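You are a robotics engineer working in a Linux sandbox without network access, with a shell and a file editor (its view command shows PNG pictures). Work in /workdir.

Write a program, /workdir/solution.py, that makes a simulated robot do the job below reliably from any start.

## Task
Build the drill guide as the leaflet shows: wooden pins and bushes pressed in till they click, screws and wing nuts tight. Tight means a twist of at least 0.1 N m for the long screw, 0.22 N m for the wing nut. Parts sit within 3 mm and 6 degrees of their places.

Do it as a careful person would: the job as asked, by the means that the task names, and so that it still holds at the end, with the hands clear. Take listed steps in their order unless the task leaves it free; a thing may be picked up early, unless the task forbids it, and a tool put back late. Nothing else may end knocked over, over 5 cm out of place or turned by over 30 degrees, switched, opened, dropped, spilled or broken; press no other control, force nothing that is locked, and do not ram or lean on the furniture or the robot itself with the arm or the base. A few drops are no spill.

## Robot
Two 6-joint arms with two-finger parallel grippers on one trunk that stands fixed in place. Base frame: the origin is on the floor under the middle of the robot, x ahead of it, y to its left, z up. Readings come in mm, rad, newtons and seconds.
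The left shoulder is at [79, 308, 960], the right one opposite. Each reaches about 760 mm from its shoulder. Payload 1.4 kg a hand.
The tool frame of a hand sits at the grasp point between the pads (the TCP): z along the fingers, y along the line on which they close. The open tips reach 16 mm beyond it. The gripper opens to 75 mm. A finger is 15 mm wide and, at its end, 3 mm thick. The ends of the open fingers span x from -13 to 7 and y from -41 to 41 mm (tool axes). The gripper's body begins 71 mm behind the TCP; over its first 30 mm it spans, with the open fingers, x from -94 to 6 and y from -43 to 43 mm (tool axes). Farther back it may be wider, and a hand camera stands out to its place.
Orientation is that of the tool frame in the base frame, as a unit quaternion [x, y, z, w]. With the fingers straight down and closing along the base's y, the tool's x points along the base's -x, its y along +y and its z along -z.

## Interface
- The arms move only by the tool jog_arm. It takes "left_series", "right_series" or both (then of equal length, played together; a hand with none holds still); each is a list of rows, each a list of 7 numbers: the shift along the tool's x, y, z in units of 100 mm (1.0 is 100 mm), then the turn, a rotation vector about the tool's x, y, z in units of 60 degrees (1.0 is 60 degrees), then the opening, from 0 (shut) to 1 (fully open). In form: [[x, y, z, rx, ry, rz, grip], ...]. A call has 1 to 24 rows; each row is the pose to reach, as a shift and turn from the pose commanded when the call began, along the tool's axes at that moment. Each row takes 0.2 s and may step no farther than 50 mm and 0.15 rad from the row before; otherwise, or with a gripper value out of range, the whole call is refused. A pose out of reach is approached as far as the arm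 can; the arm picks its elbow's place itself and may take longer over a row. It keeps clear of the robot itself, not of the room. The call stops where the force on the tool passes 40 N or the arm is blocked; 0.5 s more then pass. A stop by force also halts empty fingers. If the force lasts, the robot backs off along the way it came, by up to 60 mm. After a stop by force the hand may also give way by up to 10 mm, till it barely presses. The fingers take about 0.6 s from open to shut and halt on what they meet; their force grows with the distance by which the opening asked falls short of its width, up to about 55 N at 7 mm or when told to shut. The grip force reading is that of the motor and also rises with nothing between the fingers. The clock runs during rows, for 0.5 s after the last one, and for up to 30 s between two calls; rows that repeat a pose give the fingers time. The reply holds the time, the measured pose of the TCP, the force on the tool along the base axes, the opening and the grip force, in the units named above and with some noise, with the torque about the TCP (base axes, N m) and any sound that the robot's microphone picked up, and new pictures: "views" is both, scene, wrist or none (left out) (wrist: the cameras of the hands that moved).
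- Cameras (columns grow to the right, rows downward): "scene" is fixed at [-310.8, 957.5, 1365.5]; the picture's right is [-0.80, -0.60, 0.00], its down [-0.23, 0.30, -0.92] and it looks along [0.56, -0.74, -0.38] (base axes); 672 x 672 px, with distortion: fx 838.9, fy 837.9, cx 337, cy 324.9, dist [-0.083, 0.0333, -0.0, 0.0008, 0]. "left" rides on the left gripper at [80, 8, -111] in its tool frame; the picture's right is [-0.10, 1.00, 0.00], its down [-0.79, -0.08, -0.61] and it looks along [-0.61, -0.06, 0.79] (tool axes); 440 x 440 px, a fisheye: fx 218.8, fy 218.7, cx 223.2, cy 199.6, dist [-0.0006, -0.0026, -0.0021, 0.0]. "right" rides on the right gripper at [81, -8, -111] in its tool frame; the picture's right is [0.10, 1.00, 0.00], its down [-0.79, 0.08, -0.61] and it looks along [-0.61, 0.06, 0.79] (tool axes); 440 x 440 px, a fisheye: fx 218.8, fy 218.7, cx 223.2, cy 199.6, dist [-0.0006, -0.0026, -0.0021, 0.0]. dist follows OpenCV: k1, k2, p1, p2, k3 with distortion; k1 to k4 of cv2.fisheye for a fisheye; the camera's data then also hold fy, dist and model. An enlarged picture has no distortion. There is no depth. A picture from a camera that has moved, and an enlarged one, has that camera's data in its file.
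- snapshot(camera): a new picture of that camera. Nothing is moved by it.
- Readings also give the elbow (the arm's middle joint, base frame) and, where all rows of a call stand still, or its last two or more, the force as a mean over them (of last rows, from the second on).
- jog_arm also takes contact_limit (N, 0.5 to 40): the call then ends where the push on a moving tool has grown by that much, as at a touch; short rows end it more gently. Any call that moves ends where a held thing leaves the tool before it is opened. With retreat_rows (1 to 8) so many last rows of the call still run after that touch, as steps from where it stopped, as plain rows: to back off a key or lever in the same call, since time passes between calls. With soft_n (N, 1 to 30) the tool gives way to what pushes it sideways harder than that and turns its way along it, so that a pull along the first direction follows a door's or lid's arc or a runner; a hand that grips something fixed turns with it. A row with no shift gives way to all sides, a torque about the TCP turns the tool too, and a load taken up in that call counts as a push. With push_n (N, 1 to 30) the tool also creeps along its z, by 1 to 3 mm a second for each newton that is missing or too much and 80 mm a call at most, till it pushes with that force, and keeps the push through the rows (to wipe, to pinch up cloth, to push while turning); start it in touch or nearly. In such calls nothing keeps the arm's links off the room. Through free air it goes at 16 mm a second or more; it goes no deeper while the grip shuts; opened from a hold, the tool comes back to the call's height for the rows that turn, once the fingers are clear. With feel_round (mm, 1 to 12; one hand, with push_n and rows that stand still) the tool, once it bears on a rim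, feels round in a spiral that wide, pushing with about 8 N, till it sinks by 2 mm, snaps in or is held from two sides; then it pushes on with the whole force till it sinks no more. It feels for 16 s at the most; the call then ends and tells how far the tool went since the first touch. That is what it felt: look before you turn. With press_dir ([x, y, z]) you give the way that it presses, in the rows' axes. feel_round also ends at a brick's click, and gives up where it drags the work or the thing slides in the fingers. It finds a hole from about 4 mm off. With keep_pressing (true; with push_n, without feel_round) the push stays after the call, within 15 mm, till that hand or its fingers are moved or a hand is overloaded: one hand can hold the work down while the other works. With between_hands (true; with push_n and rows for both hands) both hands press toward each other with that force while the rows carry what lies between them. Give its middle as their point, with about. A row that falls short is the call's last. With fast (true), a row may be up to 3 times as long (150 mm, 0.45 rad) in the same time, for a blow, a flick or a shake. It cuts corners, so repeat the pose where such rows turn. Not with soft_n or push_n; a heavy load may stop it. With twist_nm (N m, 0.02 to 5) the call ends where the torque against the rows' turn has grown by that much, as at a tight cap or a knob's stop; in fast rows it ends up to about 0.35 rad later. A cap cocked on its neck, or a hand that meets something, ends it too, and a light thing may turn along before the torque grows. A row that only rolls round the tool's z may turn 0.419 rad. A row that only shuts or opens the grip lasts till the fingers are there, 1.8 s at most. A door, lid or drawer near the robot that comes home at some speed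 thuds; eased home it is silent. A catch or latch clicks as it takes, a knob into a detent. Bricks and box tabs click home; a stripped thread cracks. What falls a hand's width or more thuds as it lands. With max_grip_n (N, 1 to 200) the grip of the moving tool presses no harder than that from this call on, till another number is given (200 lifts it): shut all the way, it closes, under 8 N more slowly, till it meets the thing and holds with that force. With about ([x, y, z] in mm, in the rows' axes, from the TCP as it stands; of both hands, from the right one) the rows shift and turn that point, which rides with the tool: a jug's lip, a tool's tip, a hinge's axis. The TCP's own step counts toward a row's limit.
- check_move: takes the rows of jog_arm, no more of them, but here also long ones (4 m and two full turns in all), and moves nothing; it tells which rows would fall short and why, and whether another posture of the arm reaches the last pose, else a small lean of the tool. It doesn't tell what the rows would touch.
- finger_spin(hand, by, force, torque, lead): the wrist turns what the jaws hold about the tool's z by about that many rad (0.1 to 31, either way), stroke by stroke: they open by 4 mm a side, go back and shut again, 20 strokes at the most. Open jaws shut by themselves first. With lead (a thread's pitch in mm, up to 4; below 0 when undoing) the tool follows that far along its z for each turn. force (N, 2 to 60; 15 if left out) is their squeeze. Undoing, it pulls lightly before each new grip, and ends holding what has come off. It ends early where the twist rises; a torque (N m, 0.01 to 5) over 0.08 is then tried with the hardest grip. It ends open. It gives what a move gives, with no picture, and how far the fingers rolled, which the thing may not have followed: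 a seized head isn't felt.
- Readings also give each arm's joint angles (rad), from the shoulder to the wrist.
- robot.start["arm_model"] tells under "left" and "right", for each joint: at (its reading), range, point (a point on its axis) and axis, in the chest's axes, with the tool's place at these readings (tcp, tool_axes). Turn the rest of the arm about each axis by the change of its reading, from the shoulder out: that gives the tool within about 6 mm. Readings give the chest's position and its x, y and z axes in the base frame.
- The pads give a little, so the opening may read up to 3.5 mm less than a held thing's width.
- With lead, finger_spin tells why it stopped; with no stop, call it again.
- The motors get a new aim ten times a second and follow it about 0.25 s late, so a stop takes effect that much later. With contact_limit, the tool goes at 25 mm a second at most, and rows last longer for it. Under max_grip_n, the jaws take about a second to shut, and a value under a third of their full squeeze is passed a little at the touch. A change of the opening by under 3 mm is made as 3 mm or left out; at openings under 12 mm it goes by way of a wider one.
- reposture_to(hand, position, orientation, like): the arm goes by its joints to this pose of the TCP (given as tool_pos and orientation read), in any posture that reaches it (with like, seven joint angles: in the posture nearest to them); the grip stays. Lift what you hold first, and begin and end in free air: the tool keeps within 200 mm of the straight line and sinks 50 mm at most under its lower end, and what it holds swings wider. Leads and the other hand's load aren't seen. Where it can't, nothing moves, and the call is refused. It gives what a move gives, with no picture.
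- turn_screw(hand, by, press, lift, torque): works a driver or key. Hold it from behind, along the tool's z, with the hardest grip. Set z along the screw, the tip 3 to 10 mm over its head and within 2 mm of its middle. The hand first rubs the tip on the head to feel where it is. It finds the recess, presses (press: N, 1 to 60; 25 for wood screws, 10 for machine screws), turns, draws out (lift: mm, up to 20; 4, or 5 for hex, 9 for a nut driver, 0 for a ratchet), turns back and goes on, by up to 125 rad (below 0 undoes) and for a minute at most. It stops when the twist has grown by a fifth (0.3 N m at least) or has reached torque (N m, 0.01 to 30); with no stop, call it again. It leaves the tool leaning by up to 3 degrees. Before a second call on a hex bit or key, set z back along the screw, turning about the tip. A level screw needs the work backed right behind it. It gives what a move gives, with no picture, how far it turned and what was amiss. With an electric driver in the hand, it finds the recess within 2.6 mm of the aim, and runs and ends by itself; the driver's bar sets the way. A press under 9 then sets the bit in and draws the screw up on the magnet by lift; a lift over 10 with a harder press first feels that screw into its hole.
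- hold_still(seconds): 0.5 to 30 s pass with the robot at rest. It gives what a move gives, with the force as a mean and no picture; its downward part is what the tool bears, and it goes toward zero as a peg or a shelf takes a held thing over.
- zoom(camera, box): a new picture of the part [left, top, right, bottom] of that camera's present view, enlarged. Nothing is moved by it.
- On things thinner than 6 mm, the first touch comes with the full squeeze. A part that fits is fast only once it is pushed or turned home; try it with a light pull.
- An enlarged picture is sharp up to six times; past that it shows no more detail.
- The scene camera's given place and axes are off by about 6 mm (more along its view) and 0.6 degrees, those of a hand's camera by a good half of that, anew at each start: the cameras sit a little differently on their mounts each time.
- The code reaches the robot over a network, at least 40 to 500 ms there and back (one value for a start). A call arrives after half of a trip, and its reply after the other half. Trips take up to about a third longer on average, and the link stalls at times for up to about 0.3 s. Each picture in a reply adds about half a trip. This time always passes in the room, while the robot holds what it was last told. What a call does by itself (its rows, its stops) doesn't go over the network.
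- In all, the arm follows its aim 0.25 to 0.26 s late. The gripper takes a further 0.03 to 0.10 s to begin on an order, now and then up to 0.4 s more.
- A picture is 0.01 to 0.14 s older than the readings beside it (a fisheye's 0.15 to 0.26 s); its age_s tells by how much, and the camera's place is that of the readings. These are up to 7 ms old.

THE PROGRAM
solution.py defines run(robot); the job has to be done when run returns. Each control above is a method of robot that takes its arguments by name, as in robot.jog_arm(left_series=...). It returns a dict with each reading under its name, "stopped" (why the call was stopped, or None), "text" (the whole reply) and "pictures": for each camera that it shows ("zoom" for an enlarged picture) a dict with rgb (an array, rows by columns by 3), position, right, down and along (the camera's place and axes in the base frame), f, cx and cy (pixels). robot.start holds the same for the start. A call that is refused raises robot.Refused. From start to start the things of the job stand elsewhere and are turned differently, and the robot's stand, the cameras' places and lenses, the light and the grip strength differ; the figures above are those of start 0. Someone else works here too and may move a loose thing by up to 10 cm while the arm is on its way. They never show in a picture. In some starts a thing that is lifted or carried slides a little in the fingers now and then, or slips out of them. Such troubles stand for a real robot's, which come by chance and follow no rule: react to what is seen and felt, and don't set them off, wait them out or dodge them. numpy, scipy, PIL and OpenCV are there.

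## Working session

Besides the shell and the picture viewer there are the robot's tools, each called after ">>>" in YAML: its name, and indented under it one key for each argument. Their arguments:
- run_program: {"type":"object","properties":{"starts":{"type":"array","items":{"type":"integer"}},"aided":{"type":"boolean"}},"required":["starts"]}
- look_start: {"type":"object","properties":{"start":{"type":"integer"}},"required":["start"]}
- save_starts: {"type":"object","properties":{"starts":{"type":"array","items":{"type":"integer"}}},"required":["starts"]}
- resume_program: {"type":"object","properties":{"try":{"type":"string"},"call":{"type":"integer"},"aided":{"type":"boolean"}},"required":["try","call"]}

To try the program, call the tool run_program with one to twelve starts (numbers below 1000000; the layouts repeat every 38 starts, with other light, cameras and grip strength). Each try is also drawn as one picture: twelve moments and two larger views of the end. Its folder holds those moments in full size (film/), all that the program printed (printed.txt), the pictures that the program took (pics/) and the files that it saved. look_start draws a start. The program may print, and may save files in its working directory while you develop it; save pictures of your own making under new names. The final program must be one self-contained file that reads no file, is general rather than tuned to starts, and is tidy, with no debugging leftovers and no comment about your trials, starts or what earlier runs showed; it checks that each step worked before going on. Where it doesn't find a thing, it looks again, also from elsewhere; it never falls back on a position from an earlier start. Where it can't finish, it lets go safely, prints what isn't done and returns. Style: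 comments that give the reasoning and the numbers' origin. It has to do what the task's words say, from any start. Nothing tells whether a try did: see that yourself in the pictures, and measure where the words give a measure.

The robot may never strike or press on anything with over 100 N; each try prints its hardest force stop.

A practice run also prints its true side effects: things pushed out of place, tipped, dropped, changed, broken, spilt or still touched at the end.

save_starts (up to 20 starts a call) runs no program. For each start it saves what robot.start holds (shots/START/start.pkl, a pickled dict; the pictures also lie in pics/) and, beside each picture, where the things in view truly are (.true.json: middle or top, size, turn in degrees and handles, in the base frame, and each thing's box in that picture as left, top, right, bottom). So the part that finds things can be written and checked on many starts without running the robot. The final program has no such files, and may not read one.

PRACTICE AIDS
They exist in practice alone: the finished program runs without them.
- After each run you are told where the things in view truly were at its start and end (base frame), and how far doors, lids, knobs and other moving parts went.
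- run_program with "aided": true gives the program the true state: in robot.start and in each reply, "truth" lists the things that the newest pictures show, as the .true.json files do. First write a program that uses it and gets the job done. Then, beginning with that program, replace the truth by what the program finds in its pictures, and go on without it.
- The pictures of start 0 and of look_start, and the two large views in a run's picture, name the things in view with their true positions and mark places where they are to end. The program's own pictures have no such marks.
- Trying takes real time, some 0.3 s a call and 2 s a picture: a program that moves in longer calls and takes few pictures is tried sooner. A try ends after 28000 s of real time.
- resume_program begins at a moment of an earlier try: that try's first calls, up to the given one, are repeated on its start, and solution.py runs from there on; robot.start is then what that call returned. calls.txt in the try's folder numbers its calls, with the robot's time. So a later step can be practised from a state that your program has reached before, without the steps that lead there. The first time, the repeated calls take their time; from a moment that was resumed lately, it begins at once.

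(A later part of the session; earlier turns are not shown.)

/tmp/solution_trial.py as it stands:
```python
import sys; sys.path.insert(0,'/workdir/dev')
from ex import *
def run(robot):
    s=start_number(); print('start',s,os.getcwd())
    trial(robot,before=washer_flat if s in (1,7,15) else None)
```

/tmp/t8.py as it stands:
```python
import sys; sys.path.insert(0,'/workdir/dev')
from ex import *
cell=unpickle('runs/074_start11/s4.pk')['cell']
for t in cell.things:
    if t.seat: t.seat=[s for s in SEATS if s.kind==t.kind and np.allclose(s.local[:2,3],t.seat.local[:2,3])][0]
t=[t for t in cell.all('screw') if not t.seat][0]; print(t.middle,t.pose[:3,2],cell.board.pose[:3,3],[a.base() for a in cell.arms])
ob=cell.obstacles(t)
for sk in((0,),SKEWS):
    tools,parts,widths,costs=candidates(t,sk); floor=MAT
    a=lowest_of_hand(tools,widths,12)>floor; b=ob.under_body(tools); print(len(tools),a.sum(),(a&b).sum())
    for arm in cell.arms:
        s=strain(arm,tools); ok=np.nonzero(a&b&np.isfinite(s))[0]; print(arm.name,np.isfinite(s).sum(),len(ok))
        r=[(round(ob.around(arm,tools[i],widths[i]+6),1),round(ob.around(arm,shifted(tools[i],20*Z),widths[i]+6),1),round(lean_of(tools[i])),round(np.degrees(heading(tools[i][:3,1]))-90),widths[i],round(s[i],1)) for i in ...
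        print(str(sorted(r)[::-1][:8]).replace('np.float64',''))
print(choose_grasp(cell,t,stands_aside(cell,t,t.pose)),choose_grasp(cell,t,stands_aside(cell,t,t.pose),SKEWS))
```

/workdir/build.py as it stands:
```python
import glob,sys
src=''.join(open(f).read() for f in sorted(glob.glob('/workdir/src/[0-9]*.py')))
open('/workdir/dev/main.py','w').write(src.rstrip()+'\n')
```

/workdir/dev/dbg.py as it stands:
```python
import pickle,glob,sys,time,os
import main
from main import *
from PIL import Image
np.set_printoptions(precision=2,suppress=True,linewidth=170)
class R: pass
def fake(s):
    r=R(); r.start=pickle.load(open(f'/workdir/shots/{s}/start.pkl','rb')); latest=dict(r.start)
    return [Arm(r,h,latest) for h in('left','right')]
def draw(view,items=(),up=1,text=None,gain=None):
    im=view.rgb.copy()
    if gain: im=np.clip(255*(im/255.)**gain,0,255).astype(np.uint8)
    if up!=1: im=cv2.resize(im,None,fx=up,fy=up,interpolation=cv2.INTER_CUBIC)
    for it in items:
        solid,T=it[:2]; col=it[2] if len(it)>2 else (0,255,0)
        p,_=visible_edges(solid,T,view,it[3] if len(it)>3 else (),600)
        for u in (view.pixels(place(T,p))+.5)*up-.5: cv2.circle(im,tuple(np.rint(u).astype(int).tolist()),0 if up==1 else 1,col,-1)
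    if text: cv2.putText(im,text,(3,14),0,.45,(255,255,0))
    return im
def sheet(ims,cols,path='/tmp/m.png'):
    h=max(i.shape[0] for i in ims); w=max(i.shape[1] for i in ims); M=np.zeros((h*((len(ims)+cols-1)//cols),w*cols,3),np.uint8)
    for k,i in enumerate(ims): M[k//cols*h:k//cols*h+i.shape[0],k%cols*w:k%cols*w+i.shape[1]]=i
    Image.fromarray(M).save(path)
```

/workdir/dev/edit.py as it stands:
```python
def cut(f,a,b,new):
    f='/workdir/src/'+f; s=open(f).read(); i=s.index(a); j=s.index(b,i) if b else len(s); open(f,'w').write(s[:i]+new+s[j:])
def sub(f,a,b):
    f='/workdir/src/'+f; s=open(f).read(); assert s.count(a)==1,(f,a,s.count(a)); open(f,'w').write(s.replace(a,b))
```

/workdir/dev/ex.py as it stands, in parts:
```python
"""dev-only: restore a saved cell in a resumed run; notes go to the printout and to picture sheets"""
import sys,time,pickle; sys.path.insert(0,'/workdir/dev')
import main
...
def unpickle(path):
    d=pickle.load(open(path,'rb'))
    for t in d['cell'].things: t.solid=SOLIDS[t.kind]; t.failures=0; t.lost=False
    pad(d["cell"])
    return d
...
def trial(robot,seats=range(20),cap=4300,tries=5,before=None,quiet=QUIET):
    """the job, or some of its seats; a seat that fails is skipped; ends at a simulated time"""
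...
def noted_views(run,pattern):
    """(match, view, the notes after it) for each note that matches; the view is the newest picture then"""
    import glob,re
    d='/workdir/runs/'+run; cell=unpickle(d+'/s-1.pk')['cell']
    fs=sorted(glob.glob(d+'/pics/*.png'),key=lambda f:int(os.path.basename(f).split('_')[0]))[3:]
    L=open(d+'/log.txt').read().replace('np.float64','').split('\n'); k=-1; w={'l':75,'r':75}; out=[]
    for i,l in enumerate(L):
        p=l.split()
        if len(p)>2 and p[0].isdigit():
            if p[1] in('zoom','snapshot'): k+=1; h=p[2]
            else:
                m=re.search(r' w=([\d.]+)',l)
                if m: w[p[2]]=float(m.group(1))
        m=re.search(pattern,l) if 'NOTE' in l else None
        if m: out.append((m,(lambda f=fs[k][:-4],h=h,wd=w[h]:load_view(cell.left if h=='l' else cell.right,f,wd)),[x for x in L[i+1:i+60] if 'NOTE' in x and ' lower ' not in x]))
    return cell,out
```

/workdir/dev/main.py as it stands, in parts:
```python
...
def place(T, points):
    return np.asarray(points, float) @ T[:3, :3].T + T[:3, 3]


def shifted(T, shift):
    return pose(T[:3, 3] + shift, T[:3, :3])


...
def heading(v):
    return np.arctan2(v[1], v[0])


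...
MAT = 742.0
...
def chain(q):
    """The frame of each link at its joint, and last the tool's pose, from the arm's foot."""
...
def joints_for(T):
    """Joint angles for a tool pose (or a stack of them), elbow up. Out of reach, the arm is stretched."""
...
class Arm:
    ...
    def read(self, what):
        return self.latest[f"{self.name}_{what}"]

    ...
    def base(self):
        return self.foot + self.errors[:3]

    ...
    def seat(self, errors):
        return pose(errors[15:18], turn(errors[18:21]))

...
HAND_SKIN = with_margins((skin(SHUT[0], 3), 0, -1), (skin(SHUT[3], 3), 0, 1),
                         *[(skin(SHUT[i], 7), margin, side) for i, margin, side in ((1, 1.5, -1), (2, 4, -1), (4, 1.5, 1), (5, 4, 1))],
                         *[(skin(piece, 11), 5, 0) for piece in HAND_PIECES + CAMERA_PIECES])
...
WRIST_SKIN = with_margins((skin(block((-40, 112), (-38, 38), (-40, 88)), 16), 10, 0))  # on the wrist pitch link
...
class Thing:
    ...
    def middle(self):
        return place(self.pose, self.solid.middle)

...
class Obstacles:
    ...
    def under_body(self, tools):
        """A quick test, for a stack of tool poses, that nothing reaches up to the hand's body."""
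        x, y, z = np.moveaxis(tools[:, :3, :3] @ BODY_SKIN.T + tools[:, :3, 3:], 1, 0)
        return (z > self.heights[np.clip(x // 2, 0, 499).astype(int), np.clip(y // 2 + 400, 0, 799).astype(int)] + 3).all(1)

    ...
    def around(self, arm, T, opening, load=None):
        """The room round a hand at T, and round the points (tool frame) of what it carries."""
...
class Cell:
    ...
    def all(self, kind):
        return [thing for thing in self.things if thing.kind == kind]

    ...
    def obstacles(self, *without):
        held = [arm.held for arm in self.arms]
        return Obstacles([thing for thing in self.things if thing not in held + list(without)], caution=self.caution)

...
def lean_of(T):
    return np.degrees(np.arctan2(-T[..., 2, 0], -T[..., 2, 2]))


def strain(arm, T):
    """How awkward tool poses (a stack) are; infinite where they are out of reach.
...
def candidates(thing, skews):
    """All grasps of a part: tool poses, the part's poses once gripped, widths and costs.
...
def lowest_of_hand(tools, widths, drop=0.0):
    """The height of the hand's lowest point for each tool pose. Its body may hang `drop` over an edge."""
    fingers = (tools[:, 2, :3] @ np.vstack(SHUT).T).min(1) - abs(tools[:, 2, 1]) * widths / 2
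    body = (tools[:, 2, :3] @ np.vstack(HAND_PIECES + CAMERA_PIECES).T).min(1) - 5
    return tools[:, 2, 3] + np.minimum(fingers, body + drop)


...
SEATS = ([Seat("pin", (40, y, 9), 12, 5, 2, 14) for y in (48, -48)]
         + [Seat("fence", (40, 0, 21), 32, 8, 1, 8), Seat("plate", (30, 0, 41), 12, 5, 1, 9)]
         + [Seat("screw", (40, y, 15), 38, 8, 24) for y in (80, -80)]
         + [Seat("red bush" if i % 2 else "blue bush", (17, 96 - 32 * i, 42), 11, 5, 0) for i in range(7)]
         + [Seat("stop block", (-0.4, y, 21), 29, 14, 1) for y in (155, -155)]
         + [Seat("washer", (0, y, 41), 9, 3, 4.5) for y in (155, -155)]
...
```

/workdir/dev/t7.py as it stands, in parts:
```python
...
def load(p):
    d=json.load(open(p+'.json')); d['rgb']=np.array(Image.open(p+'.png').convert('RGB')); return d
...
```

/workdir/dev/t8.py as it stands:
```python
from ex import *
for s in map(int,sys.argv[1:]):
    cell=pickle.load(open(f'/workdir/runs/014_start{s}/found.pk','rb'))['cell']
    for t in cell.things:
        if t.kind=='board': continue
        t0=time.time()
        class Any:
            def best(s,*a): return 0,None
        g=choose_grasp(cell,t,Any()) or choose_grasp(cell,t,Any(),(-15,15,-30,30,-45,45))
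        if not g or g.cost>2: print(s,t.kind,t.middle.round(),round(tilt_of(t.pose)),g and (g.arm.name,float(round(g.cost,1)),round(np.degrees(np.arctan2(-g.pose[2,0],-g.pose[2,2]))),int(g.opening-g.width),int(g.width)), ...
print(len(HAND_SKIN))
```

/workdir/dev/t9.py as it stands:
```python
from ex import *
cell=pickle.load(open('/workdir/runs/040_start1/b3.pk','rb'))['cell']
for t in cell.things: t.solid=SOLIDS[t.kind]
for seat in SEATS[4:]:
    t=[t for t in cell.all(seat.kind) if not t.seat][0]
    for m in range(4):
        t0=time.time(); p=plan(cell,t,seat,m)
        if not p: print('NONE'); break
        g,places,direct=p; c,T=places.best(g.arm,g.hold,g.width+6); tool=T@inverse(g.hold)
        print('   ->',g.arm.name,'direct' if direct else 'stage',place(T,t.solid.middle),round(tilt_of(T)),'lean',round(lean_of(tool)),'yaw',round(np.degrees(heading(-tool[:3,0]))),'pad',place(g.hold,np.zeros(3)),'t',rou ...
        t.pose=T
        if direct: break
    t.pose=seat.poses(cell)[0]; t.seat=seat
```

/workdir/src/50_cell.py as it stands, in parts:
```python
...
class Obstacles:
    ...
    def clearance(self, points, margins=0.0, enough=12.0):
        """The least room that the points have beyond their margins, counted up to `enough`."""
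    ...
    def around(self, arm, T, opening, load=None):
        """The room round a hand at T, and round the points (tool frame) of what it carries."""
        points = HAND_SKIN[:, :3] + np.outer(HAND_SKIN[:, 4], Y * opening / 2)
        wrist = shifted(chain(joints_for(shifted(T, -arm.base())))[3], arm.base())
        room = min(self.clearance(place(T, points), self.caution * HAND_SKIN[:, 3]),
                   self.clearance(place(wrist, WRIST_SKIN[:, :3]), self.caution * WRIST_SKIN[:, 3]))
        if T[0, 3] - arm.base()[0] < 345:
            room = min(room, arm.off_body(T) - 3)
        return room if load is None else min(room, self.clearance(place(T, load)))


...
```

```bash
cd /workdir && export OMP_NUM_THREADS=1; sed -i 's/^ob=cell.obstacles(t)/cell.caution=0.36; ob=cell.obstacles(t)/' /tmp/t8.py; python /tmp/t8.py; ls shots/11/pics 2>/dev/null; ls runs/074_start11 | head -30
```

```text
[631.  103.3 747.3] [-0.7  0.7  0.1] [ 500.3 -118.3  742.2] [array([111.1, 199.6, 957.4]), array([ 101.4, -402.4,  959.2])]
4416 1112 158
left 1224 74
[((-0.1), (4.4), -15, -133, np.int64(42), (3.2)), ((-0.9), (3.7), 21, -47, np.int64(6), (2.8)), ((-1.0), (2.7), 27, -47, np.int64(6), (2.9)), ((-1.0), (-1.0), 48, -47, np.int64(11), (4.0)), ((-1.0), (-1.0), 45, -47, np.int64(11), (3.7)), ((-1.0), (-1.0), 42, -47, np.int64(11), (3.6)), ((-1.0), (-1.0), 39, -47, np.int64(11), (3.4)), ((-1.0), (-1.0), 33, -47, np.int64(11), (3.1))]
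right 2 0
[]
17664 4448 560
left 5249 319
[((0.8), (1.9), 33, -10, np.int64(6), (1.1)), ((0.4), (0.4), 51, -27, np.int64(6), (2.2)), ((0.2), (0.2), 48, -27, np.int64(6), (1.9)), ((0.2), (0.2), 39, -27, np.int64(6), (1.4)), ((0.1), (0.1), 45, -27, np.int64(6), (1.7)), ((0.0), (2.3), 42, -27, np.int64(6), (1.5)), ((0.0), (1.9), 45, -27, np.int64(6), (1.7)), ((0.0), (1.9), 39, -27, np.int64(6), (1.4))]
right 2 0
[]
None None
000_left.json
000_left.png
000_left.true.json
000_right.json
000_right.png
000_right.true.json
000_scene.json
000_scene.png
000_scene.true.json
calls.txt
film
film.png
log.txt
n000.jpg
n001.jpg
n002.jpg
n003.jpg
n004.jpg
n005.jpg
n006.jpg
n007.jpg
n008.jpg
n009.jpg
n010.jpg
n011.jpg
n012.jpg
n013.jpg
n014.jpg
n015.jpg
n016.jpg
n017.jpg
n018.jpg
n019.jpg
n020.jpg
n021.jpg
n022.jpg
n023.jpg
n024.jpg
n025.jpg
```

```bash
cd /workdir && export OMP_NUM_THREADS=1; cat > /tmp/t10.py <<'E'
import sys; sys.path.insert(0,'/workdir/dev')
from ex import *
cell=unpickle('runs/074_start11/s4.pk')['cell']
for t in cell.things:
    if t.seat: t.seat=[s for s in SEATS if s.kind==t.kind and np.allclose(s.local[:2,3],t.seat.local[:2,3])][0]
t=[t for t in cell.all('screw') if not t.seat][0]
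print([(o.kind,o.middle.round()) for o in cell.things if np.linalg.norm(o.middle-t.middle)<130])
cell.caution=0.36
ob=cell.obstacles(t); arm=cell.left
tools,parts,widths,costs=candidates(t,(0,)); floor=MAT
a=lowest_of_hand(tools,widths,12)>floor; s=strain(arm,tools); ok=np.nonzero(a&np.isfinite(s))[0]
names=['table','mat','r1','r2','r3','p','p','p','p','stand','d1','d2','leaflet','tray','kit','wall']+['thing']*200
out=[]
for i in ok:
    T=tools[i]; points = HAND_SKIN[:, :3] + np.outer(HAND_SKIN[:, 4], Y * (widths[i]+6) / 2); P=place(T,points)
    wrist = shifted(chain(joints_for(shifted(T, -arm.base())))[3], arm.base()); W=place(wrist,WRIST_SKIN[:,:3])
    worst=[]
    for k,(f,c) in enumerate(ob.pieces):
        if k<2: continue
        for nm,Q,m in(('h',P,HAND_SKIN[:,3]),('w',W,WRIST_SKIN[:,3])):
            d=(f[:,:3]@Q.T+f[:,3:]).max(0)-0.36*m; j=d.argmin()
            worst.append((round(d[j],1),names[k],nm,points[j].round().tolist() if nm=='h' else None))
    out.append((min(worst,key=lambda w:w[0]),round(lean_of(T)),round(np.degrees(heading(T[:3,1]))-90),int(widths[i]),bool(ob.under_body(T[None])[0])))
for o in sorted(out,key=lambda o:-o[0][0])[:25]: print(str(o).replace('np.float64',''))
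E
python /tmp/t10.py; grep -n "screw" runs/074_start11/000_scene.true.json | head -3; python - <<'E'
import json
d=json.load(open('/workdir/runs/074_start11/000_scene.true.json'))
for t in (d if isinstance(d,list) else d['things']):
    if 'screw' in t['name'] or 'stand' in t['name'] or 'driver' in t['name']: print({k:v for k,v in t.items() if k!='box'})
E
```

```text
[('screw', array([631., 103., 747.]))]
(((7.9), 'stand', 'h', [6.0, 9.0, 17.0]), 9, -47, 6, False)
(((5.5), 'stand', 'h', [6.0, 23.0, -35.0]), 15, -47, 6, False)
(((4.0), 'stand', 'h', [6.0, 9.0, 17.0]), 15, -47, 6, False)
(((3.8), 'stand', 'h', [6.0, 9.0, 17.0]), 9, -47, 6, False)
(((3.7), 'stand', 'h', [6.0, 9.0, 17.0]), 3, -47, 6, False)
(((3.7), 'stand', 'h', [6.0, 11.0, 7.0]), 21, -47, 6, True)
(((3.4), 'd1', 'h', [87.0, -22.0, -106.0]), -9, -133, 42, False)
(((2.8), 'd1', 'h', [81.0, -22.0, -110.0]), -3, -133, 42, False)
(((2.7), 'stand', 'h', [6.0, 11.0, 1.0]), 27, -47, 6, True)
(((2.0), 'stand', 'h', [6.0, 9.0, 17.0]), 3, -47, 6, False)
(((1.5), 'stand', 'h', [6.0, 11.0, 1.0]), 33, -47, 6, True)
(((1.2), 'thing', 'h', [-83.0, -24.0, -44.0]), -15, -133, 42, True)
(((1.0), 'stand', 'h', [6.0, 11.0, 4.0]), 39, -47, 6, True)
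(((1.0), 'leaflet', 'h', [-96.0, 28.0, -48.0]), 3, -47, 6, False)
(((0.6), 'stand', 'h', [6.0, 11.0, 4.0]), 42, -47, 6, True)
(((0.2), 'stand', 'h', [6.0, 11.0, 4.0]), 45, -47, 6, True)
(((-0.2), 'stand', 'h', [6.0, 11.0, 4.0]), 48, -47, 6, True)
(((-1.0), 'stand', 'h', [4.0, 11.0, 17.0]), 33, -47, 11, True)
(((-1.0), 'stand', 'h', [4.0, 11.0, 17.0]), 39, -47, 11, True)
(((-1.0), 'stand', 'h', [4.0, 11.0, 17.0]), 42, -47, 11, True)
(((-1.0), 'stand', 'h', [4.0, 11.0, 17.0]), 45, -47, 11, True)
(((-1.0), 'stand', 'h', [4.0, 11.0, 17.0]), 48, -47, 11, True)
(((-1.1), 'stand', 'h', [-4.0, 20.0, -35.0]), 21, -45, 6, False)
(((-1.1), 'stand', 'h', [1.0, 10.0, 17.0]), 27, -47, 11, True)
(((-1.1), 'stand', 'h', [6.0, 12.0, 17.0]), 51, -47, 11, True)grep: runs/074_start11/000_scene.true.json: No such file or directory
Traceback (most recent call last):
  File "<stdin>", line 2, in <module>
FileNotFoundError: [Errno 2] No such file or directory: '/workdir/runs/074_start11/000_scene.true.json'
```

```bash
cd /workdir && export OMP_NUM_THREADS=1; sed -i 's/        if k<2: continue/        if k<0: continue/' /tmp/t10.py; cat >> /tmp/t10.py <<'E'
print([ (round(ob.around(arm,tools[i],widths[i]+6),1), round(lean_of(tools[i])), round(lowest_of_hand(tools[i][None],widths[i])[0]-MAT,1)) for i in ok if widths[i]==6 and ob.under_body(tools[i][None])[0]])
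E
python /tmp/t10.py | cut -c1-1500
```

```text
[('screw', array([631., 103., 747.]))]
(((-0.0), 'mat', 'h', [-5.0, 27.0, 17.0]), -9, -133, 42, False)
(((-0.1), 'mat', 'h', [-5.0, 27.0, 17.0]), -15, -133, 42, True)
(((-0.3), 'mat', 'h', [-5.0, 27.0, 17.0]), -3, -133, 42, False)
(((-0.4), 'mat', 'h', [6.0, -9.0, 17.0]), 3, -47, 6, False)
(((-0.6), 'mat', 'h', [6.0, -9.0, 17.0]), 9, -47, 6, False)
(((-0.7), 'mat', 'h', [6.0, -9.0, 17.0]), 15, -47, 6, False)
(((-0.9), 'mat', 'h', [6.0, -9.0, 17.0]), 21, -47, 6, True)
(((-1.0), 'mat', 'h', [6.0, -9.0, 17.0]), 27, -47, 6, True)
(((-1.0), 'stand', 'h', [4.0, 11.0, 17.0]), 33, -47, 11, True)
(((-1.0), 'stand', 'h', [4.0, 11.0, 17.0]), 39, -47, 11, True)
(((-1.0), 'stand', 'h', [4.0, 11.0, 17.0]), 42, -47, 11, True)
(((-1.0), 'stand', 'h', [4.0, 11.0, 17.0]), 45, -47, 11, True)
(((-1.0), 'stand', 'h', [4.0, 11.0, 17.0]), 48, -47, 11, True)
(((-1.1), 'mat', 'h', [6.0, -9.0, 17.0]), 33, -47, 6, True)
(((-1.1), 'mat', 'h', [6.0, -9.0, 17.0]), 39, -47, 6, True)
(((-1.1), 'mat', 'h', [6.0, -9.0, 17.0]), 42, -47, 6, True)
(((-1.1), 'stand', 'h', [-4.0, 20.0, -35.0]), 21, -45, 6, False)
(((-1.1), 'mat', 'h', [6.0, -9.0, 17.0]), 3, -47, 6, False)
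(((-1.1), 'stand', 'h', [1.0, 10.0, 17.0]), 27, -47, 11, True)
(((-1.1), 'stand', 'h', [6.0, 12.0, 17.0]), 51, -47, 11, True)
(((-1.2), 'mat', 'h', [6.0, -9.0, 17.0]), 45, -47, 6, True)
(((-1.2), 'mat', 'h', [6.0, -9.0, 17.0]), 48, -47, 6, True)
(((-1.2), 'stand', 'h', [1.0, 10.0, 17.0]), 21, -47, 11, True)
(((-1.3), 'mat', 'h', [6.0, -9.0, 17.0]), 9, -47, 6, False)
(((-1.4), 'mat', 'h', [6.0, -9.0, 17.0]), 15, -47, 6, False)
[(np.float64(-0.9), 21, np.float64(0.6)), (np.float64(-1.0), 27, np.float64(0.5)), (np.float64(-1.1), 33, np.float64(0.4)), (np.float64(-1.1), 39, np.float64(0.4)), (np.float64(-1.1), 42, np.float64(0.3)), (np.float64(-1.2), 45, np.float64(0.3)), (np.float64(-1.2), 48, np.float64(0.3)), (np.float64(-3.5), 51, np.float64(0.3)), (np.float64(-1.5), 39, np.float64(1.5)), (np.float64(-1.8), 42, np.float64(1.5)), (np.float64(-1.6), 45, np.float64(1.5)), (np.float64(-1.7), 48, np.float64(1.5)), (np.float64(-1.6), 51, np.float64(1.5)), (np.float64(-20.7), 33, np.float64(1.1)), (np.float64(-18.7), 33, np.float64(3.0)), (np.float64(-21.5), 39, np.float64(1.0)), (np.float64(-21.6), 39, np.float64(3.0)), (np.float64(-19.3), 42, np.float64(1.0)), (np.float64(-19.3), 42, np.float64(2.9)), (np.float64(-21.3), 45, np.float64(0.9)), (np.float64(-21.3), 45, np.float64(2.9)), (np.float64(-14.7), 48, np.float64(1.0)), (np.float64(-14.5), 48, np.float64(2.9)), (np.float64(-2.9), 39, np.float64(0.8)), (np.float64(-2.7), 42, np.float64(0.8)), (np.float64(-1.8), 45, np.float64(0.8)), (np.float64(-20.9), 39, np.float64(0.3)), (np.float64(-20.8), 39, np.float64(2.3)), (np.float64(-20.7), 42, np.float64(0.3)), (np.float64(-20.7), 42, np.float64(2.2)), (np.float64(-17.4), 45, np.float64(0.3)), (np.float64(-17.5), 45, np.float64(2.2)), (np.float64(-19.6), 48, np.float64(0.3)),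 (np.float64(-19.4), 48, np.float64(2.2))]
```

```bash
cd /workdir && export OMP_NUM_THREADS=1; python - <<'E'
import sys; sys.path.insert(0,'dev')
from edit import *
sub('50_cell.py','''        room = min(self.clearance(place(T, points), self.caution * HAND_SKIN[:, 3]),
                   self.clearance(place(wrist, WRIST_SKIN[:, :3]), self.caution * WRIST_SKIN[:, 3]))
''','''        # With less caution the margins shrink towards a brush of 2 mm, which the soft arm takes with under 1 N.
        room = min(self.clearance(place(frame, rows), self.caution * (margins + 2) - 2)
                   for frame, rows, margins in ((T, points, HAND_SKIN[:, 3]), (wrist, WRIST_SKIN[:, :3], WRIST_SKIN[:, 3])))
''')
E
python build.py; python /tmp/t9.py
```

```text
[631.  103.3 747.3] [-0.7  0.7  0.1] [ 500.3 -118.3  742.2] [array([111.1, 199.6, 957.4]), array([ 101.4, -402.4,  959.2])]
[] plan screw [631.  103.3 747.3] 83 []
[] plan screw [631.  103.3 747.3] 83 []
1 None 2.223870277404785
[] plan screw [631.  103.3 747.3] 83 [(33.6, 'l', -15, False)]
0.6 ('left', array([ 632. ,  101.7,  762.6, -153.9,  -65.4,  -16.3]), np.float64(31.096556185186323), False) 0.6236498355865479
[] plan screw [631.  103.3 747.3] 83 [(14.7, 'l', 33, True), (28.7, 'l', 21, False)]
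0.36 ('left', array([618.9, 104.9, 760.8,  64.7, 121.9,  17.3]), np.float64(14.69978752921084), True) 0.6466984748840332
[] plan screw [631.  103.3 747.3] 83 [(12.0, 'l', 45, True), (28.7, 'l', 21, False)]
0.216 ('left', array([617.3, 107.6, 759.7,  63.6, 111.3,  10.1]), np.float64(12.042823483165286), True) 0.7568984031677246
[] plan screw [631.  103.3 747.3] 83 [(11.9, 'l', 45, True), (28.7, 'l', 21, False)]
0.13 ('left', array([617.3, 107.6, 759.7,  63.6, 111.3,  10.1]), np.float64(11.908893709841125), True) 0.7615089416503906
```

```bash
cd /workdir && cat > solution.py <<'E'
import sys; sys.path.insert(0,'/workdir/dev')
from ex import *
def run(robot):
    trial(robot,tries=6)
E
cp solution.py /tmp/solution_trial.py; cp -r src /tmp/src_bak_078
```

```text
(no output)
```

>>> run_program:
  starts: [44,51]

```text
start 44: the program crashed; ended at 3084 s after 1958 calls; force stops 0; side effects: none; picture: runs/078_start44/film.png
truly, at the start (base frame, mm): guide fence middle [371.0, -139.0, 752.0], turned 92.0 degrees; bush plate middle [255.0, -93.0, 748.0], turned -90.0 degrees; stop block middle [262.0, -534.0, 752.0], turned 56.0 degrees; wide washer middle [375.0, -362.0, 753.0], turned -90.0 degrees; stop block middle [438.0, -378.0, 752.0], turned 41.0 degrees; wide washer middle [375.0, -422.0, 753.0], turned -90.0 degrees; index pin middle [263.0, 214.0, 750.0], turned 92.0 degrees; blue drill bush middle [343.0, 330.0, 752.0], turned 123.0 degrees; red drill bush middle [231.0, 347.0, 741.0], turned -75.0 degrees; blue drill bush middle [364.0, 140.0, 752.0], turned 17.0 degrees; red drill bush middle [322.0, 114.0, 752.0], turned -156.0 degrees; blue drill bush middle [248.0, 175.0, 752.0], turned 89.0 degrees; red drill bush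 middle [243.0, 292.0, 752.0], turned -33.0 degrees; blue drill bush middle [481.0, 136.0, 752.0], turned -47.0 degrees; locating pin middle [425.0, 288.0, 764.0], turned -90.0 degrees; long screw middle [496.0, 326.0, 746.0], turned 87.0 degrees
truly, at the end (base frame, mm): guide fence middle [511.0, -119.0, 773.0], turned 91.0 degrees; bush plate middle [501.0, -120.0, 789.0], turned -90.0 degrees; stop block middle [473.0, -275.0, 773.0], turned -89.0 degrees; wide washer middle [468.0, 35.0, 784.0], turned -67.0 degrees; stop block middle [468.0, 34.0, 773.0], turned 90.0 degrees; wide washer middle [473.0, -274.0, 784.0], turned 22.0 degrees; blue drill bush middle [489.0, -216.0, 795.0], turned 32.0 degrees; red drill bush middle [489.0, -184.0, 795.0], turned 124.0 degrees; blue drill bush middle [488.0, -88.0, 795.0], turned -76.0 degrees; red drill bush middle [488.0, -56.0, 795.0], turned -164.0 degrees; blue drill bush middle [489.0, -152.0, 795.0], turned 114.0 degrees; red drill bush middle [488.0, -120.0, 795.0], turned -48.0 degrees; blue drill bush middle [488.0, -24.0, 795.0], turned -80.0 degrees; long screw middle [510.0, -39.0, 778.0], turned -45.0 degrees; wing nut middle [375.0, -526.0, 750.0], turned 120.0 degrees; long screw middle [513.0, -199.0, 778.0], turned 64.0 degrees
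ound no way there; nothing moved
[1930] TROUBLE it found no way there; nothing moved
[1931] TROUBLE it found no way there; nothing moved
[1932] TROUBLE it found no way there; nothing moved
[1932] FAILED 18 wing nut
[1933] TROUBLE it found no way there; nothing moved
[1934] TROUBLE it found no way there; nothing moved
[1935] TROUBLE it found no way there; nothing moved
[1936] TROUBLE it found no way there; nothing moved
[1937] TROUBLE it found no way there; nothing moved
[1938] TROUBLE it found no way there; nothing moved
[1938] FAILED 19 index pin
[1939] END t=3084 cpu=239
Traceback (most recent call last):
  File "solution.py", line 4, in run
    trial(robot,tries=6)
    ~~~~~^^^^^^^^^^^^^^^
  File "/workdir/dev/ex.py", line 111, in trial
    free_hands(cell); stand_clear(cell)
                      ~~~~~~~~~~~^^^^^^
  File "/workdir/dev/main.py", line 2900, in stand_clear
    cell.park(arm)
    ~~~~~~~~~^^^^^
  File "/workdir/dev/main.py", line 1062, in park
    self.travel(arm, self.home(arm), alone=False)
    ~~~~~~~~~~~^^^^^^^^^^^^^^^^^^^^^^^^^^^^^^^^^^
  File "/workdir/dev/main.py", line 1124, in travel
    stopped = lack > 4 or arm.follow(poses)
                          ~~~~~~~~~~^^^^^^^
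  File "/workdir/dev/main.py", line 497, in follow
    return self.send(aims + aims[-1:] * wait, **options)
           ~~~~~~~~~^^^^^^^^^^^^^^^^^^^^^^^^^^^^^^^^^^^^
  File "/workdir/dev/main.py", line 471, in send
    self.anchor()
    ~~~~~~~~~~~^^
  File "/workdir/dev/main.py", line 478, in anchor
    self.call("reposture_to", hand=self.name, position=self.read("tool_pos"),
    ~~~~~~~~~^^^^^^^^^^^^^^^^^^^^^^^^^^^^^^^^^^^^^^^^^^^^^^^^^^^^^^^^^^^^^^^^
  File "/workdir/dev/main.py", line 445, in call
    reply = getattr(self.robot, control)(**arguments)
  File "/workdir/dev/rec.py", line 11, in call
    r=f(**kw); s.n+=1; s.time=r.get('time') or s.time
Refused: it found no way there; nothing moved

start 51: the program ran to its end; ended at 1905 s after 887 calls; force stops 0; side effects: none; picture: runs/078_start51/film.png
truly, at the start (base frame, mm): guide fence middle [555.0, -12.0, 752.0], turned -90.0 degrees; bush plate middle [485.0, -12.0, 748.0], turned -90.0 degrees; stop block middle [637.0, -374.0, 752.0], turned 11.0 degrees; wide washer middle [575.0, -262.0, 753.0], turned -90.0 degrees; stop block middle [506.0, -260.0, 752.0], turned -24.0 degrees; wide washer middle [575.0, -322.0, 753.0], turned -90.0 degrees; index pin middle [451.0, 301.0, 762.0], turned -125.0 degrees; blue drill bush middle [502.0, 430.0, 752.0], turned -27.0 degrees; red drill bush middle [484.0, 220.0, 752.0], turned 158.0 degrees; blue drill bush middle [432.0, 343.0, 752.0], turned 126.0 degrees; red drill bush middle [654.0, 382.0, 752.0], turned 76.0 degrees; blue drill bush middle [441.0, 154.0, 752.0], turned 117.0 degrees; red drill bush middle [550.0, 251.0, 752.0], turned 155.0 degrees; blue drill bush middle [533.0, 340.0, 753.0], turned -111.0 degrees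; locating pin middle [625.0, 388.0, 764.0], turned -90.0 degrees; long screw middle [689.0, 347.0, 746.0], turned -20.0 degrees
truly, at the end (base frame, mm): guide fence middle [501.0, 8.0, 785.0], turned -89.0 degrees; bush plate middle [481.0, 4.0, 769.0], turned -89.0 degrees; stop block middle [637.0, -374.0, 752.0], turned 11.0 degrees; wide washer middle [575.0, -262.0, 753.0], turned -90.0 degrees; stop block middle [506.0, -260.0, 752.0], turned -23.0 degrees; wide washer middle [575.0, -322.0, 753.0], turned -90.0 degrees; index pin middle [451.0, 301.0, 762.0], turned -125.0 degrees; blue drill bush middle [502.0, 430.0, 752.0], turned -27.0 degrees; red drill bush middle [484.0, 220.0, 752.0], turned 158.0 degrees; blue drill bush middle [432.0, 343.0, 752.0], turned 126.0 degrees; red drill bush middle [654.0, 382.0, 752.0], turned 76.0 degrees; blue drill bush middle [518.0, -351.0, 752.0], turned 63.0 degrees; red drill bush middle [550.0, 251.0, 752.0], turned 155.0 degrees; blue drill bush middle [530.0, 335.0, 751.0], turned -87.0 degrees; locating pin middle [568.0, -50.0, 773.0], turned -165.0 degrees; long screw middle [689.0, 346.0, 746.0], turned -20.0 degrees
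[470] TROUBLE the fence has slipped out of the fingers
[569] TROUBLE the fence is nowhere to be seen
[648] TROUBLE no fence is to be seen
[727] TROUBLE no fence is to be seen
[806] TROUBLE no fence is to be seen
[885] TROUBLE no fence is to be seen
[885] FAILED 2 fence
[887] END t=1905 cpu=106
```

```bash
cd /workdir; grep -n "NOTE" runs/078_start44/log.txt | grep -E "TROUBLE|DONE|FAILED|BUG|astray" | cut -c1-170 | head -50; grep -n "NOTE" runs/078_start51/log.txt | grep -E "TROUBLE|DONE|FAILED|BUG|astray" | cut -c1-170 | head; cat dev/notes.sh dev/calls.sh
```

```text
202:  NOTE [149] DONE 0 pin t=288 cpu=67
359:  NOTE [237] DONE 1 pin t=422 cpu=74
422:  NOTE [271] DONE 2 fence t=470 cpu=75
482:  NOTE [304] DONE 3 plate t=518 cpu=75
938:  NOTE [541] TROUBLE the screw does not go in
1194:  NOTE [707] TROUBLE the screw is not home
1267:  NOTE [758] DONE 4 screw t=1254 cpu=96
1678:  NOTE [970] TROUBLE the screw does not go in
1795:  NOTE [1039] astray 19.50 [0.  0.  2.5]
1898:  NOTE [1099] TROUBLE the screw is not home
2038:  NOTE [1207] DONE 5 screw t=1933 cpu=119
2147:  NOTE [1268] DONE 6 blue bush t=2026 cpu=122
2249:  NOTE [1321] DONE 7 red bush t=2093 cpu=123
2350:  NOTE [1376] DONE 8 blue bush t=2165 cpu=125
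2514:  NOTE [1470] DONE 9 red bush t=2312 cpu=132
2612:  NOTE [1522] DONE 10 blue bush t=2382 cpu=134
2755:  NOTE [1603] DONE 11 red bush t=2531 cpu=160
2910:  NOTE [1691] DONE 12 blue bush t=2663 cpu=165
2996:  NOTE [1738] DONE 13 stop block t=2726 cpu=167
3108:  NOTE [1802] DONE 14 stop block t=2833 cpu=173
3212:  NOTE [1859] DONE 15 washer t=2907 cpu=175
3287:  NOTE [1901] DONE 16 washer t=2965 cpu=176
3320:  NOTE [1921] TROUBLE it found no way there; nothing moved
3323:  NOTE [1922] TROUBLE it found no way there; nothing moved
3326:  NOTE [1923] TROUBLE it found no way there; nothing moved
3329:  NOTE [1924] TROUBLE it found no way there; nothing moved
3332:  NOTE [1925] TROUBLE it found no way there; nothing moved
3335:  NOTE [1926] TROUBLE it found no way there; nothing moved
3336:  NOTE [1926] FAILED 17 wing nut
3339:  NOTE [1927] TROUBLE it found no way there; nothing moved
3342:  NOTE [1928] TROUBLE it found no way there; nothing moved
3345:  NOTE [1929] TROUBLE it found no way there; nothing moved
3348:  NOTE [1930] TROUBLE it found no way there; nothing moved
3351:  NOTE [1931] TROUBLE it found no way there; nothing moved
3354:  NOTE [1932] TROUBLE it found no way there; nothing moved
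3355:  NOTE [1932] FAILED 18 wing nut
3358:  NOTE [1933] TROUBLE it found no way there; nothing moved
3361:  NOTE [1934] TROUBLE it found no way there; nothing moved
3364:  NOTE [1935] TROUBLE it found no way there; nothing moved
3367:  NOTE [1936] TROUBLE it found no way there; nothing moved
3370:  NOTE [1937] TROUBLE it found no way there; nothing moved
3373:  NOTE [1938] TROUBLE it found no way there; nothing moved
3374:  NOTE [1938] FAILED 19 index pin
512:  NOTE [382] DONE 0 pin t=760 cpu=68
648:  NOTE [456] DONE 1 pin t=874 cpu=70
669:  NOTE [470] TROUBLE the fence has slipped out of the fingers
774:  NOTE [569] TROUBLE the fence is nowhere to be seen
856:  NOTE [648] TROUBLE no fence is to be seen
938:  NOTE [727] TROUBLE no fence is to be seen
1020:  NOTE [806] TROUBLE no fence is to be seen
1102:  NOTE [885] TROUBLE no fence is to be seen
1103:  NOTE [885] FAILED 2 fence
#!/bin/bash
# notes.sh RUN FROM TO [exclude-regex]: the notes between two call numbers
grep NOTE /workdir/runs/$1/log.txt | sed 's/  NOTE //; s/np.float64//g; s/  */ /g; s/\[ /[/g; s/ \]/]/g' | awk -v a=$2 -v b=$3 '{n=substr($1,2)+0; if(n>=a&&n<=b)print}' | grep -Ev "^\[[0-9]+\] (${4:-lower|push }|stock)" | cut -c1-${W:-170}
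#!/bin/bash
# calls.sh RUN FROM TO
grep -v NOTE /workdir/runs/$1/log.txt | awk -v a=$2 -v b=$3 '$1>=a&&$1<=b' | sed "s/jog_arm //; s/ {} / /; s/ T=\[[^]]*\]//; s/, / /g; s/{}//; s/-0.0/0/g; s/\.0\b//g" | cut -c1-${W:-150}
```

View /workdir/runs/078_start51/film.png

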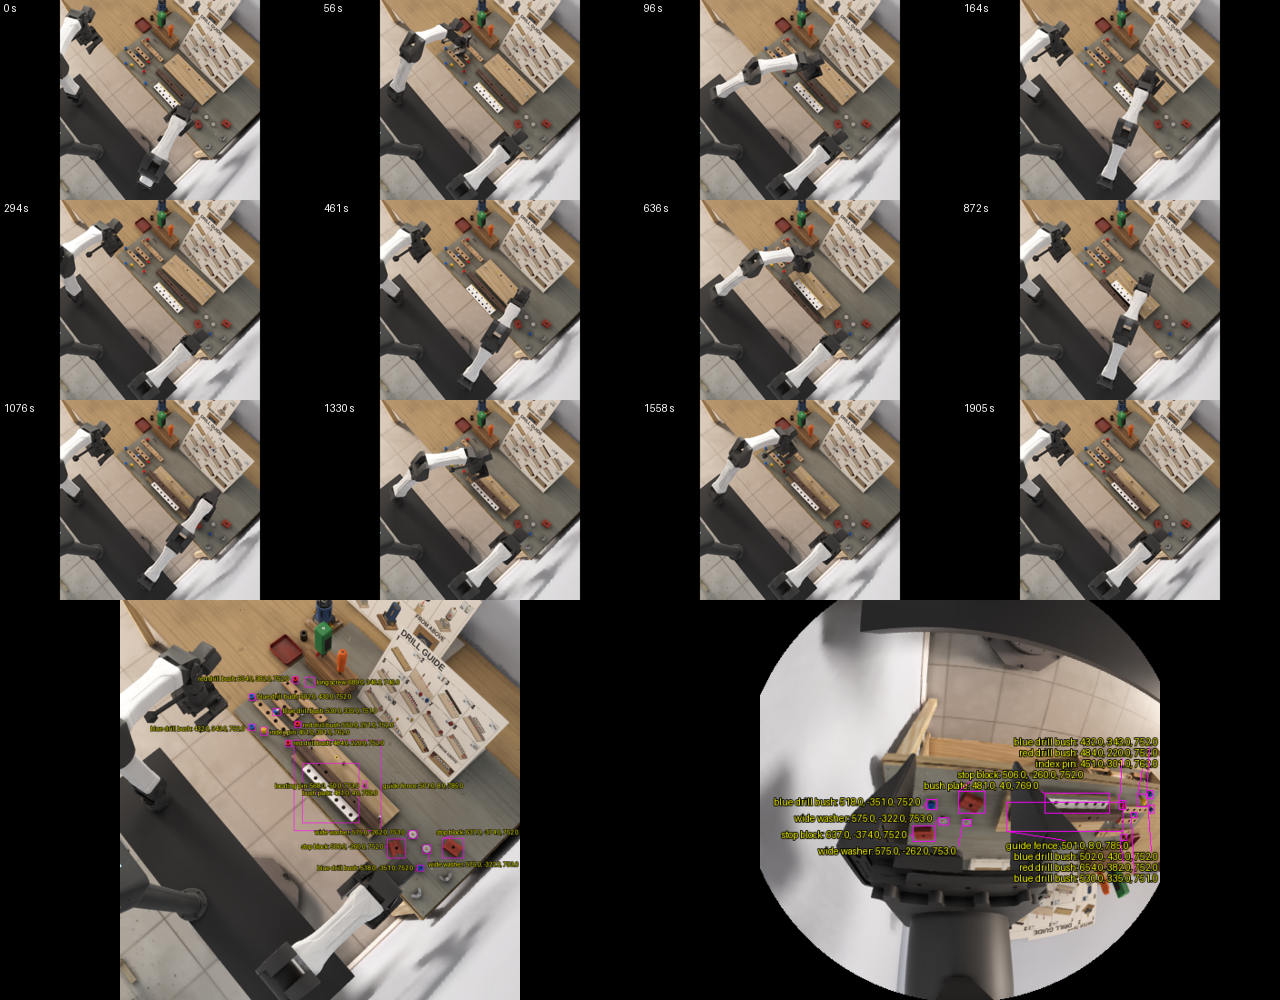

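```bash
cd /workdir; ls -l --time-style=full-iso runs/078_start44/{n000.jpg,s-1.pk,s3.pk,s16.pk,film.png,log.txt} runs/078_start51/{n000.jpg,s-1.pk,film.png} solution.py; ls -l --time-style=full-iso runs/078_start44/pics | sed -n '2p;100p;300p;$p'; uptime; ps aux --sort=-%cpu | head -5 | cut -c1-150
```

```text
-rw-r--r-- 1 agent agent 1152643 1970-01-01 00:00:00.000000000 +0000 runs/078_start44/film.png
-rw-r--r-- 1 agent agent  448585 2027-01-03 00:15:15.567634763 +0000 runs/078_start44/log.txt
-rw-r--r-- 1 agent agent   48783 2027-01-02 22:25:24.757875340 +0000 runs/078_start44/n000.jpg
-rw-r--r-- 1 agent agent 1330587 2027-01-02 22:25:03.144157079 +0000 runs/078_start44/s-1.pk
-rw-r--r-- 1 agent agent 1335758 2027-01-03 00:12:45.634379814 +0000 runs/078_start44/s16.pk
-rw-r--r-- 1 agent agent 1332279 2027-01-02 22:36:28.231152214 +0000 runs/078_start44/s3.pk
-rw-r--r-- 1 agent agent 1231044 1970-01-01 00:00:00.000000000 +0000 runs/078_start51/film.png
-rw-r--r-- 1 agent agent   37886 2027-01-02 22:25:30.340402678 +0000 runs/078_start51/n000.jpg
-rw-r--r-- 1 agent agent 1330585 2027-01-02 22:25:13.635393468 +0000 runs/078_start51/s-1.pk
-rw-r--r-- 1 agent agent     104 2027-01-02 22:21:38.855385617 +0000 solution.py
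-rw-r--r-- 1 agent agent    272 1970-01-01 00:00:00.000000000 +0000 000_left.json
-rw-r--r-- 1 agent agent    197 1970-01-01 00:00:00.000000000 +0000 1080_zoom.json
-rw-r--r-- 1 agent agent    197 1970-01-01 00:00:00.000000000 +0000 178_zoom.json
-rw-r--r-- 1 agent agent 254287 1970-01-01 00:00:00.000000000 +0000 996_zoom.png
 00:17:52 up 1 day, 19:01,  0 users,  load average: 0.18, 0.16, 0.07
USER       PID %CPU %MEM    VSZ   RSS TTY      STAT START   TIME COMMAND
root         1  0.3  0.3  69016 15736 ?        S<Ll Jan01   7:55 /process_api --firecracker-init --addr 0.0.0.0:2024 --max-ws-buffer-size 32768 --bloc
root     12559  0.2  0.0      0     0 ?        I    Jan02   0:24 [kdamond.0]
root     14648  0.0  0.0      0     0 ?        I    00:16   0:00 [kworker/1:2-virtio_vsock]
```

```bash
cd /workdir && dev/notes.sh 078_start44 1900 1923; W=260 dev/calls.sh 078_start44 1912 1923; tail -22 runs/078_start44/calls.txt | head -8 | cut -c1-250; grep -v NOTE runs/078_start44/log.txt | awk '$1>=1919&&$1<=1922' | cut -c1-700
```

```text
[1900] work washer 0.47 [-0.5 3.4 0.] 0.89 #322
[1901] seek 0.78 [1.1 -2.1 -0.2] 0.69 #323
[1901] work washer 0.65 [0.5 0.3 0.] 0.89 #324
[1901] high washer 0.92 [-0.8 0.4 -0.] #325
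[1901] DONE 16 washer t=2965 cpu=176
[1901] plan wing nut [610.2 -496.1 749.9] 90 [(8.9, 'r', 15, False)]
[1903] look wing nut 0.71 [0.9 0.4 0.5] 90.37 #326
[1903] plan wing nut [611. -495.8 750.4] 90 [(9.3, 'r', 27, False)]
[1905] look wing nut 0.76 [1.1 2.4 0.1] 90.62 #327
[1910] grip 9.00 11.50 [0.3 -0.5 -0.7] [-0.2 -0.4 0.9]
[1914] in hand wing nut 0.81 [2.9 1. -0.7] [0.4 -0.2 0.3] #328
[1921] TROUBLE it found no way there; nothing moved
[1921] plan wing nut [439.1 -275.5 755.4] 27 [(3.2, 'r', 3, True), (2.9, 'r', 3, False)]
[1922] TROUBLE it found no way there; nothing moved
[1922] plan wing nut [439.1 -275.5 755.4] 27 [(3.2, 'r', 3, True), (2.9, 'r', 3, False)]
[1923] TROUBLE it found no way there; nothing moved
[1923] plan wing nut [439.1 -275.5 755.4] 27 [(3.2, 'r', 3, True), (2.9, 'r', 3, False)]
1912 r n=24 [88.9 -104.5 -21 -30.2 42.1 -35.1 0] -> t=2993.4 p=[422 -373.8 781.2] F=[5.6 -2.9 -3.4] w=9/56.8 {"right joints allow a turn about the tool's z of": [1.396 -2.793]}
1913 r n=22 [110.5 -51.4 16.9 -37.2 5.8 -32.3 0] -> t=2998.5 p=[329.8 -295.4 763.3] F=[-0.7 0 1.7] w=9/57.3 {"right joints allow a turn about the tool's z of": [2.094 -2.269]}
1914 zoom r
1915 r n=5 [2.8 -5.8 0.2 -0.1 -0.3 0.4 0] -> t=3000.5 p=[328.5 -297.6 757.6] F=[0.2 -0.2 1.3] w=9/57.3 {"right joints allow a turn about the tool's z of": [2.094 -2.269]}
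1916 r n=2 [1.5 -2.3 1.7 -0.1 0.2 0.1 0] -> t=3001.5 p=[326.7 -296 754.4] F=[0.9 -0.5 1.1] w=9/56.9 {"right joints allow a turn about the tool's z of": [2.094 -2.269]}
1917 r n=2 [-0.1 -2.6 1.6 0 -0.1 -0.2 0] -> t=3002.6 p=[326.1 -295.5 752.3] F=[-0.5 0.9 2.4] w=9/57.3 {"right joints allow a turn about the tool's z of": [2.094 -2.269]}
1918 r n=2 [-0.6 -2.7 1.6 0 -0.1 -0.3 0] -> t=3003.6 p=[326.5 -295.1 751.9] F=[-1.1 -0.8 4.4] w=9/56.9 {"right joints allow a turn about the tool's z of": [2.094 -2.269]}
1919 r n=3 [1.5 3.8 -2.4 -0.2 0.4 0.6 0] -> t=3004.9 p=[326.4 -295.3 752.2] F=[0.4 -0.7 -1.3] w=9/57.3 {"right joints allow a turn about the tool's z of": [2.094 -2.269]}
1920 r n=3 [0 0 0 0 0 0 15] -> t=3006.3 p=[326.7 -294.8 753.3] F=[0.5 0.3 -0.8] w=15/0.2 {"right joints allow a turn about the tool's z of": [2.094 -2.269]}
1921 r n=8 [2.7 -11.5 -21.9 -0.2 0.3 -0.1 15] -> t=3008.2 p=[313.8 -307.4 752.6] F=[0.8 0.6 0.2] w=15/0 {'right hand out of reach approached as far as the arm can': "row 6 (row 6: the arm would meet the robot's body; short by 7 mm and 0 rad)" "right joints all
1922 r n=5 [1.9 3.5 -21.7 0.2 0.2 0.1 15] -> t=3011 p=[313.8 -307.5 752.7] F=[-0.6 1.5 -0.1] w=15/0.1 {'right hand out of reach approached as far as the arm can': "row 1 (row 1: the arm would meet the robot's body; short by 19 mm and 0 rad)" "right joints allo
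1923 r n=5 [1.8 3.6 -21.8 0.2 0.2 0.1 15] -> t=3013.9 p=[313.9 -307.5 752.7] F=[-0.1 0.4 -0.3] w=15/0 {'right hand out of reach approached as far as the arm can': "row 1 (row 1: the arm would meet the robot's body; short by 18 mm and 0 rad)" "right joints allo
1918 3003.6 s jog_arm
1919 3004.9 s jog_arm
1920 3006.3 s jog_arm
1921 3008.2 s jog_arm
1922 3011.0 s jog_arm
1923 3013.9 s jog_arm
1924 3016.7 s jog_arm
1925 3019.6 s jog_arm
1919 jog_arm r n=3 [1.5, 3.8, -2.4, -0.2, 0.4, 0.6, 0.0] {} -> t=3004.9 p=[326.4, -295.3, 752.2] F=[0.4, -0.7, -1.3] T=[0.02, -0.01, 0.01] w=9.0/57.3 {"right joints allow a turn about the tool's z of": [2.094, -2.269]}
1920 jog_arm r n=3 [0.0, 0.0, 0.0, 0.0, 0.0, 0.0, 15.0] {} -> t=3006.3 p=[326.7, -294.8, 753.3] F=[0.5, 0.3, -0.8] T=[0.05, -0.07, 0.01] w=15.0/0.2 {"right joints allow a turn about the tool's z of": [2.094, -2.269]}
1921 jog_arm r n=8 [2.7, -11.5, -21.9, -0.2, 0.3, -0.1, 15.0] {} -> t=3008.2 p=[313.8, -307.4, 752.6] F=[0.8, 0.6, 0.2] T=[-0.03, 0.06, 0.01] w=15.0/0.0 {'right hand out of reach, approached as far as the arm can': "row 6 (row 6: the arm would meet the robot's body; short by 7.0 mm and 0.0 rad)", "right joints allow a turn about the tool's z of": [2.094, -2.094]}
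1922 jog_arm r n=5 [1.9, 3.5, -21.7, 0.2, 0.2, 0.1, 15.0] {} -> t=3011.0 p=[313.8, -307.5, 752.7] F=[-0.6, 1.5, -0.1] T=[-0.07, 0.02, -0.02] w=15.0/0.1 {'right hand out of reach, approached as far as the arm can': "row 1 (row 1: the arm would meet the robot's body; short by 19.0 mm and 0.0 rad)", "right joints allow a turn about the tool's z of": [2.094, -2.094]}
```

```bash
cd /workdir && cat > dev/times.py <<'E'
import sys,os,re,glob
for run in sys.argv[1:]:
    d='/workdir/runs/'+run; L=open(d+'/log.txt').read(); t0=os.path.getmtime(d+'/s-1.pk'); last=(t0,0,0); out=[]
    for m in re.finditer(r'\[(\d+)\] DONE (\d+) .*? t=(\d+)',L):
        t=os.path.getmtime(f'{d}/s{m[2]}.pk'); out.append(f'{m[2]}:{t-last[0]:.0f}/{int(m[3])-last[1]}/{int(m[1])-last[2]}'); last=(t,int(m[3]),int(m[1]))
    print(run,' '.join(out),'total %.0f min'%((os.path.getmtime(d+'/log.txt')-t0)/60))
E
python dev/times.py 078_start44 078_start51 074_start10 074_start1 074_start19 074_start8 074_start15
```

```text
078_start44 0:181/288/149 1:295/134/88 2:114/48/34 3:96/48/33 4:2282/736/454 5:1943/679/449 6:124/93/61 7:123/67/53 8:124/72/55 9:205/147/94 10:131/70/52 11:215/149/81 12:197/132/88 13:114/63/47 14:124/107/64 15:132/74/57 16:63/58/42 total 110 min
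078_start51 0:947/760/382 1:285/114/74 total 31 min
074_start10 0:625/540/312 1:285/129/91 2:76/45/33 3:108/46/37 4:1767/815/320 5:836/388/178 6:83/71/55 7:105/80/66 8:132/124/85 9:76/68/54 10:85/70/56 11:150/125/93 12:96/93/67 13:74/60/50 14:56/47/36 15:101/78/57 16:89/55/38 17:623/299/168 18:540/315/178 19:124/135/99 total 101 min
074_start1 0:448/338/189 1:220/109/65 2:90/45/33 3:83/46/32 4:1178/300/132 5:783/339/151 6:178/121/64 7:164/100/66 8:154/132/80 9:125/96/61 10:473/338/149 11:111/91/74 12:195/176/123 13:196/142/100 14:121/104/70 15:182/88/66 16:94/73/48 19:667/631/353 total 91 min
074_start19 0:282/312/149 1:311/123/76 2:109/49/31 3:104/55/32 4:1286/375/168 5:1003/355/134 6:145/99/63 7:109/84/59 8:214/164/121 9:139/112/74 10:372/296/199 11:129/112/66 12:168/118/70 13:181/136/85 14:102/79/53 15:381/401/194 19:1297/1401/571 total 106 min
074_start8 0:814/626/348 1:262/133/84 2:127/91/67 3:68/38/30 4:1173/369/179 5:1075/599/308 6:115/72/53 7:137/105/78 8:217/154/113 9:90/74/55 10:115/90/60 11:117/117/74 12:169/137/87 14:403/299/208 total 114 min
074_start15 0:808/597/315 1:196/70/44 2:186/95/60 3:169/76/51 4:1742/495/229 5:1193/490/219 6:82/72/47 7:92/79/54 8:237/217/134 10:546/538/301 11:87/70/51 13:459/813/374 14:72/69/46 15:142/123/75 16:88/70/48 17:723/446/232 total 114 min
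```

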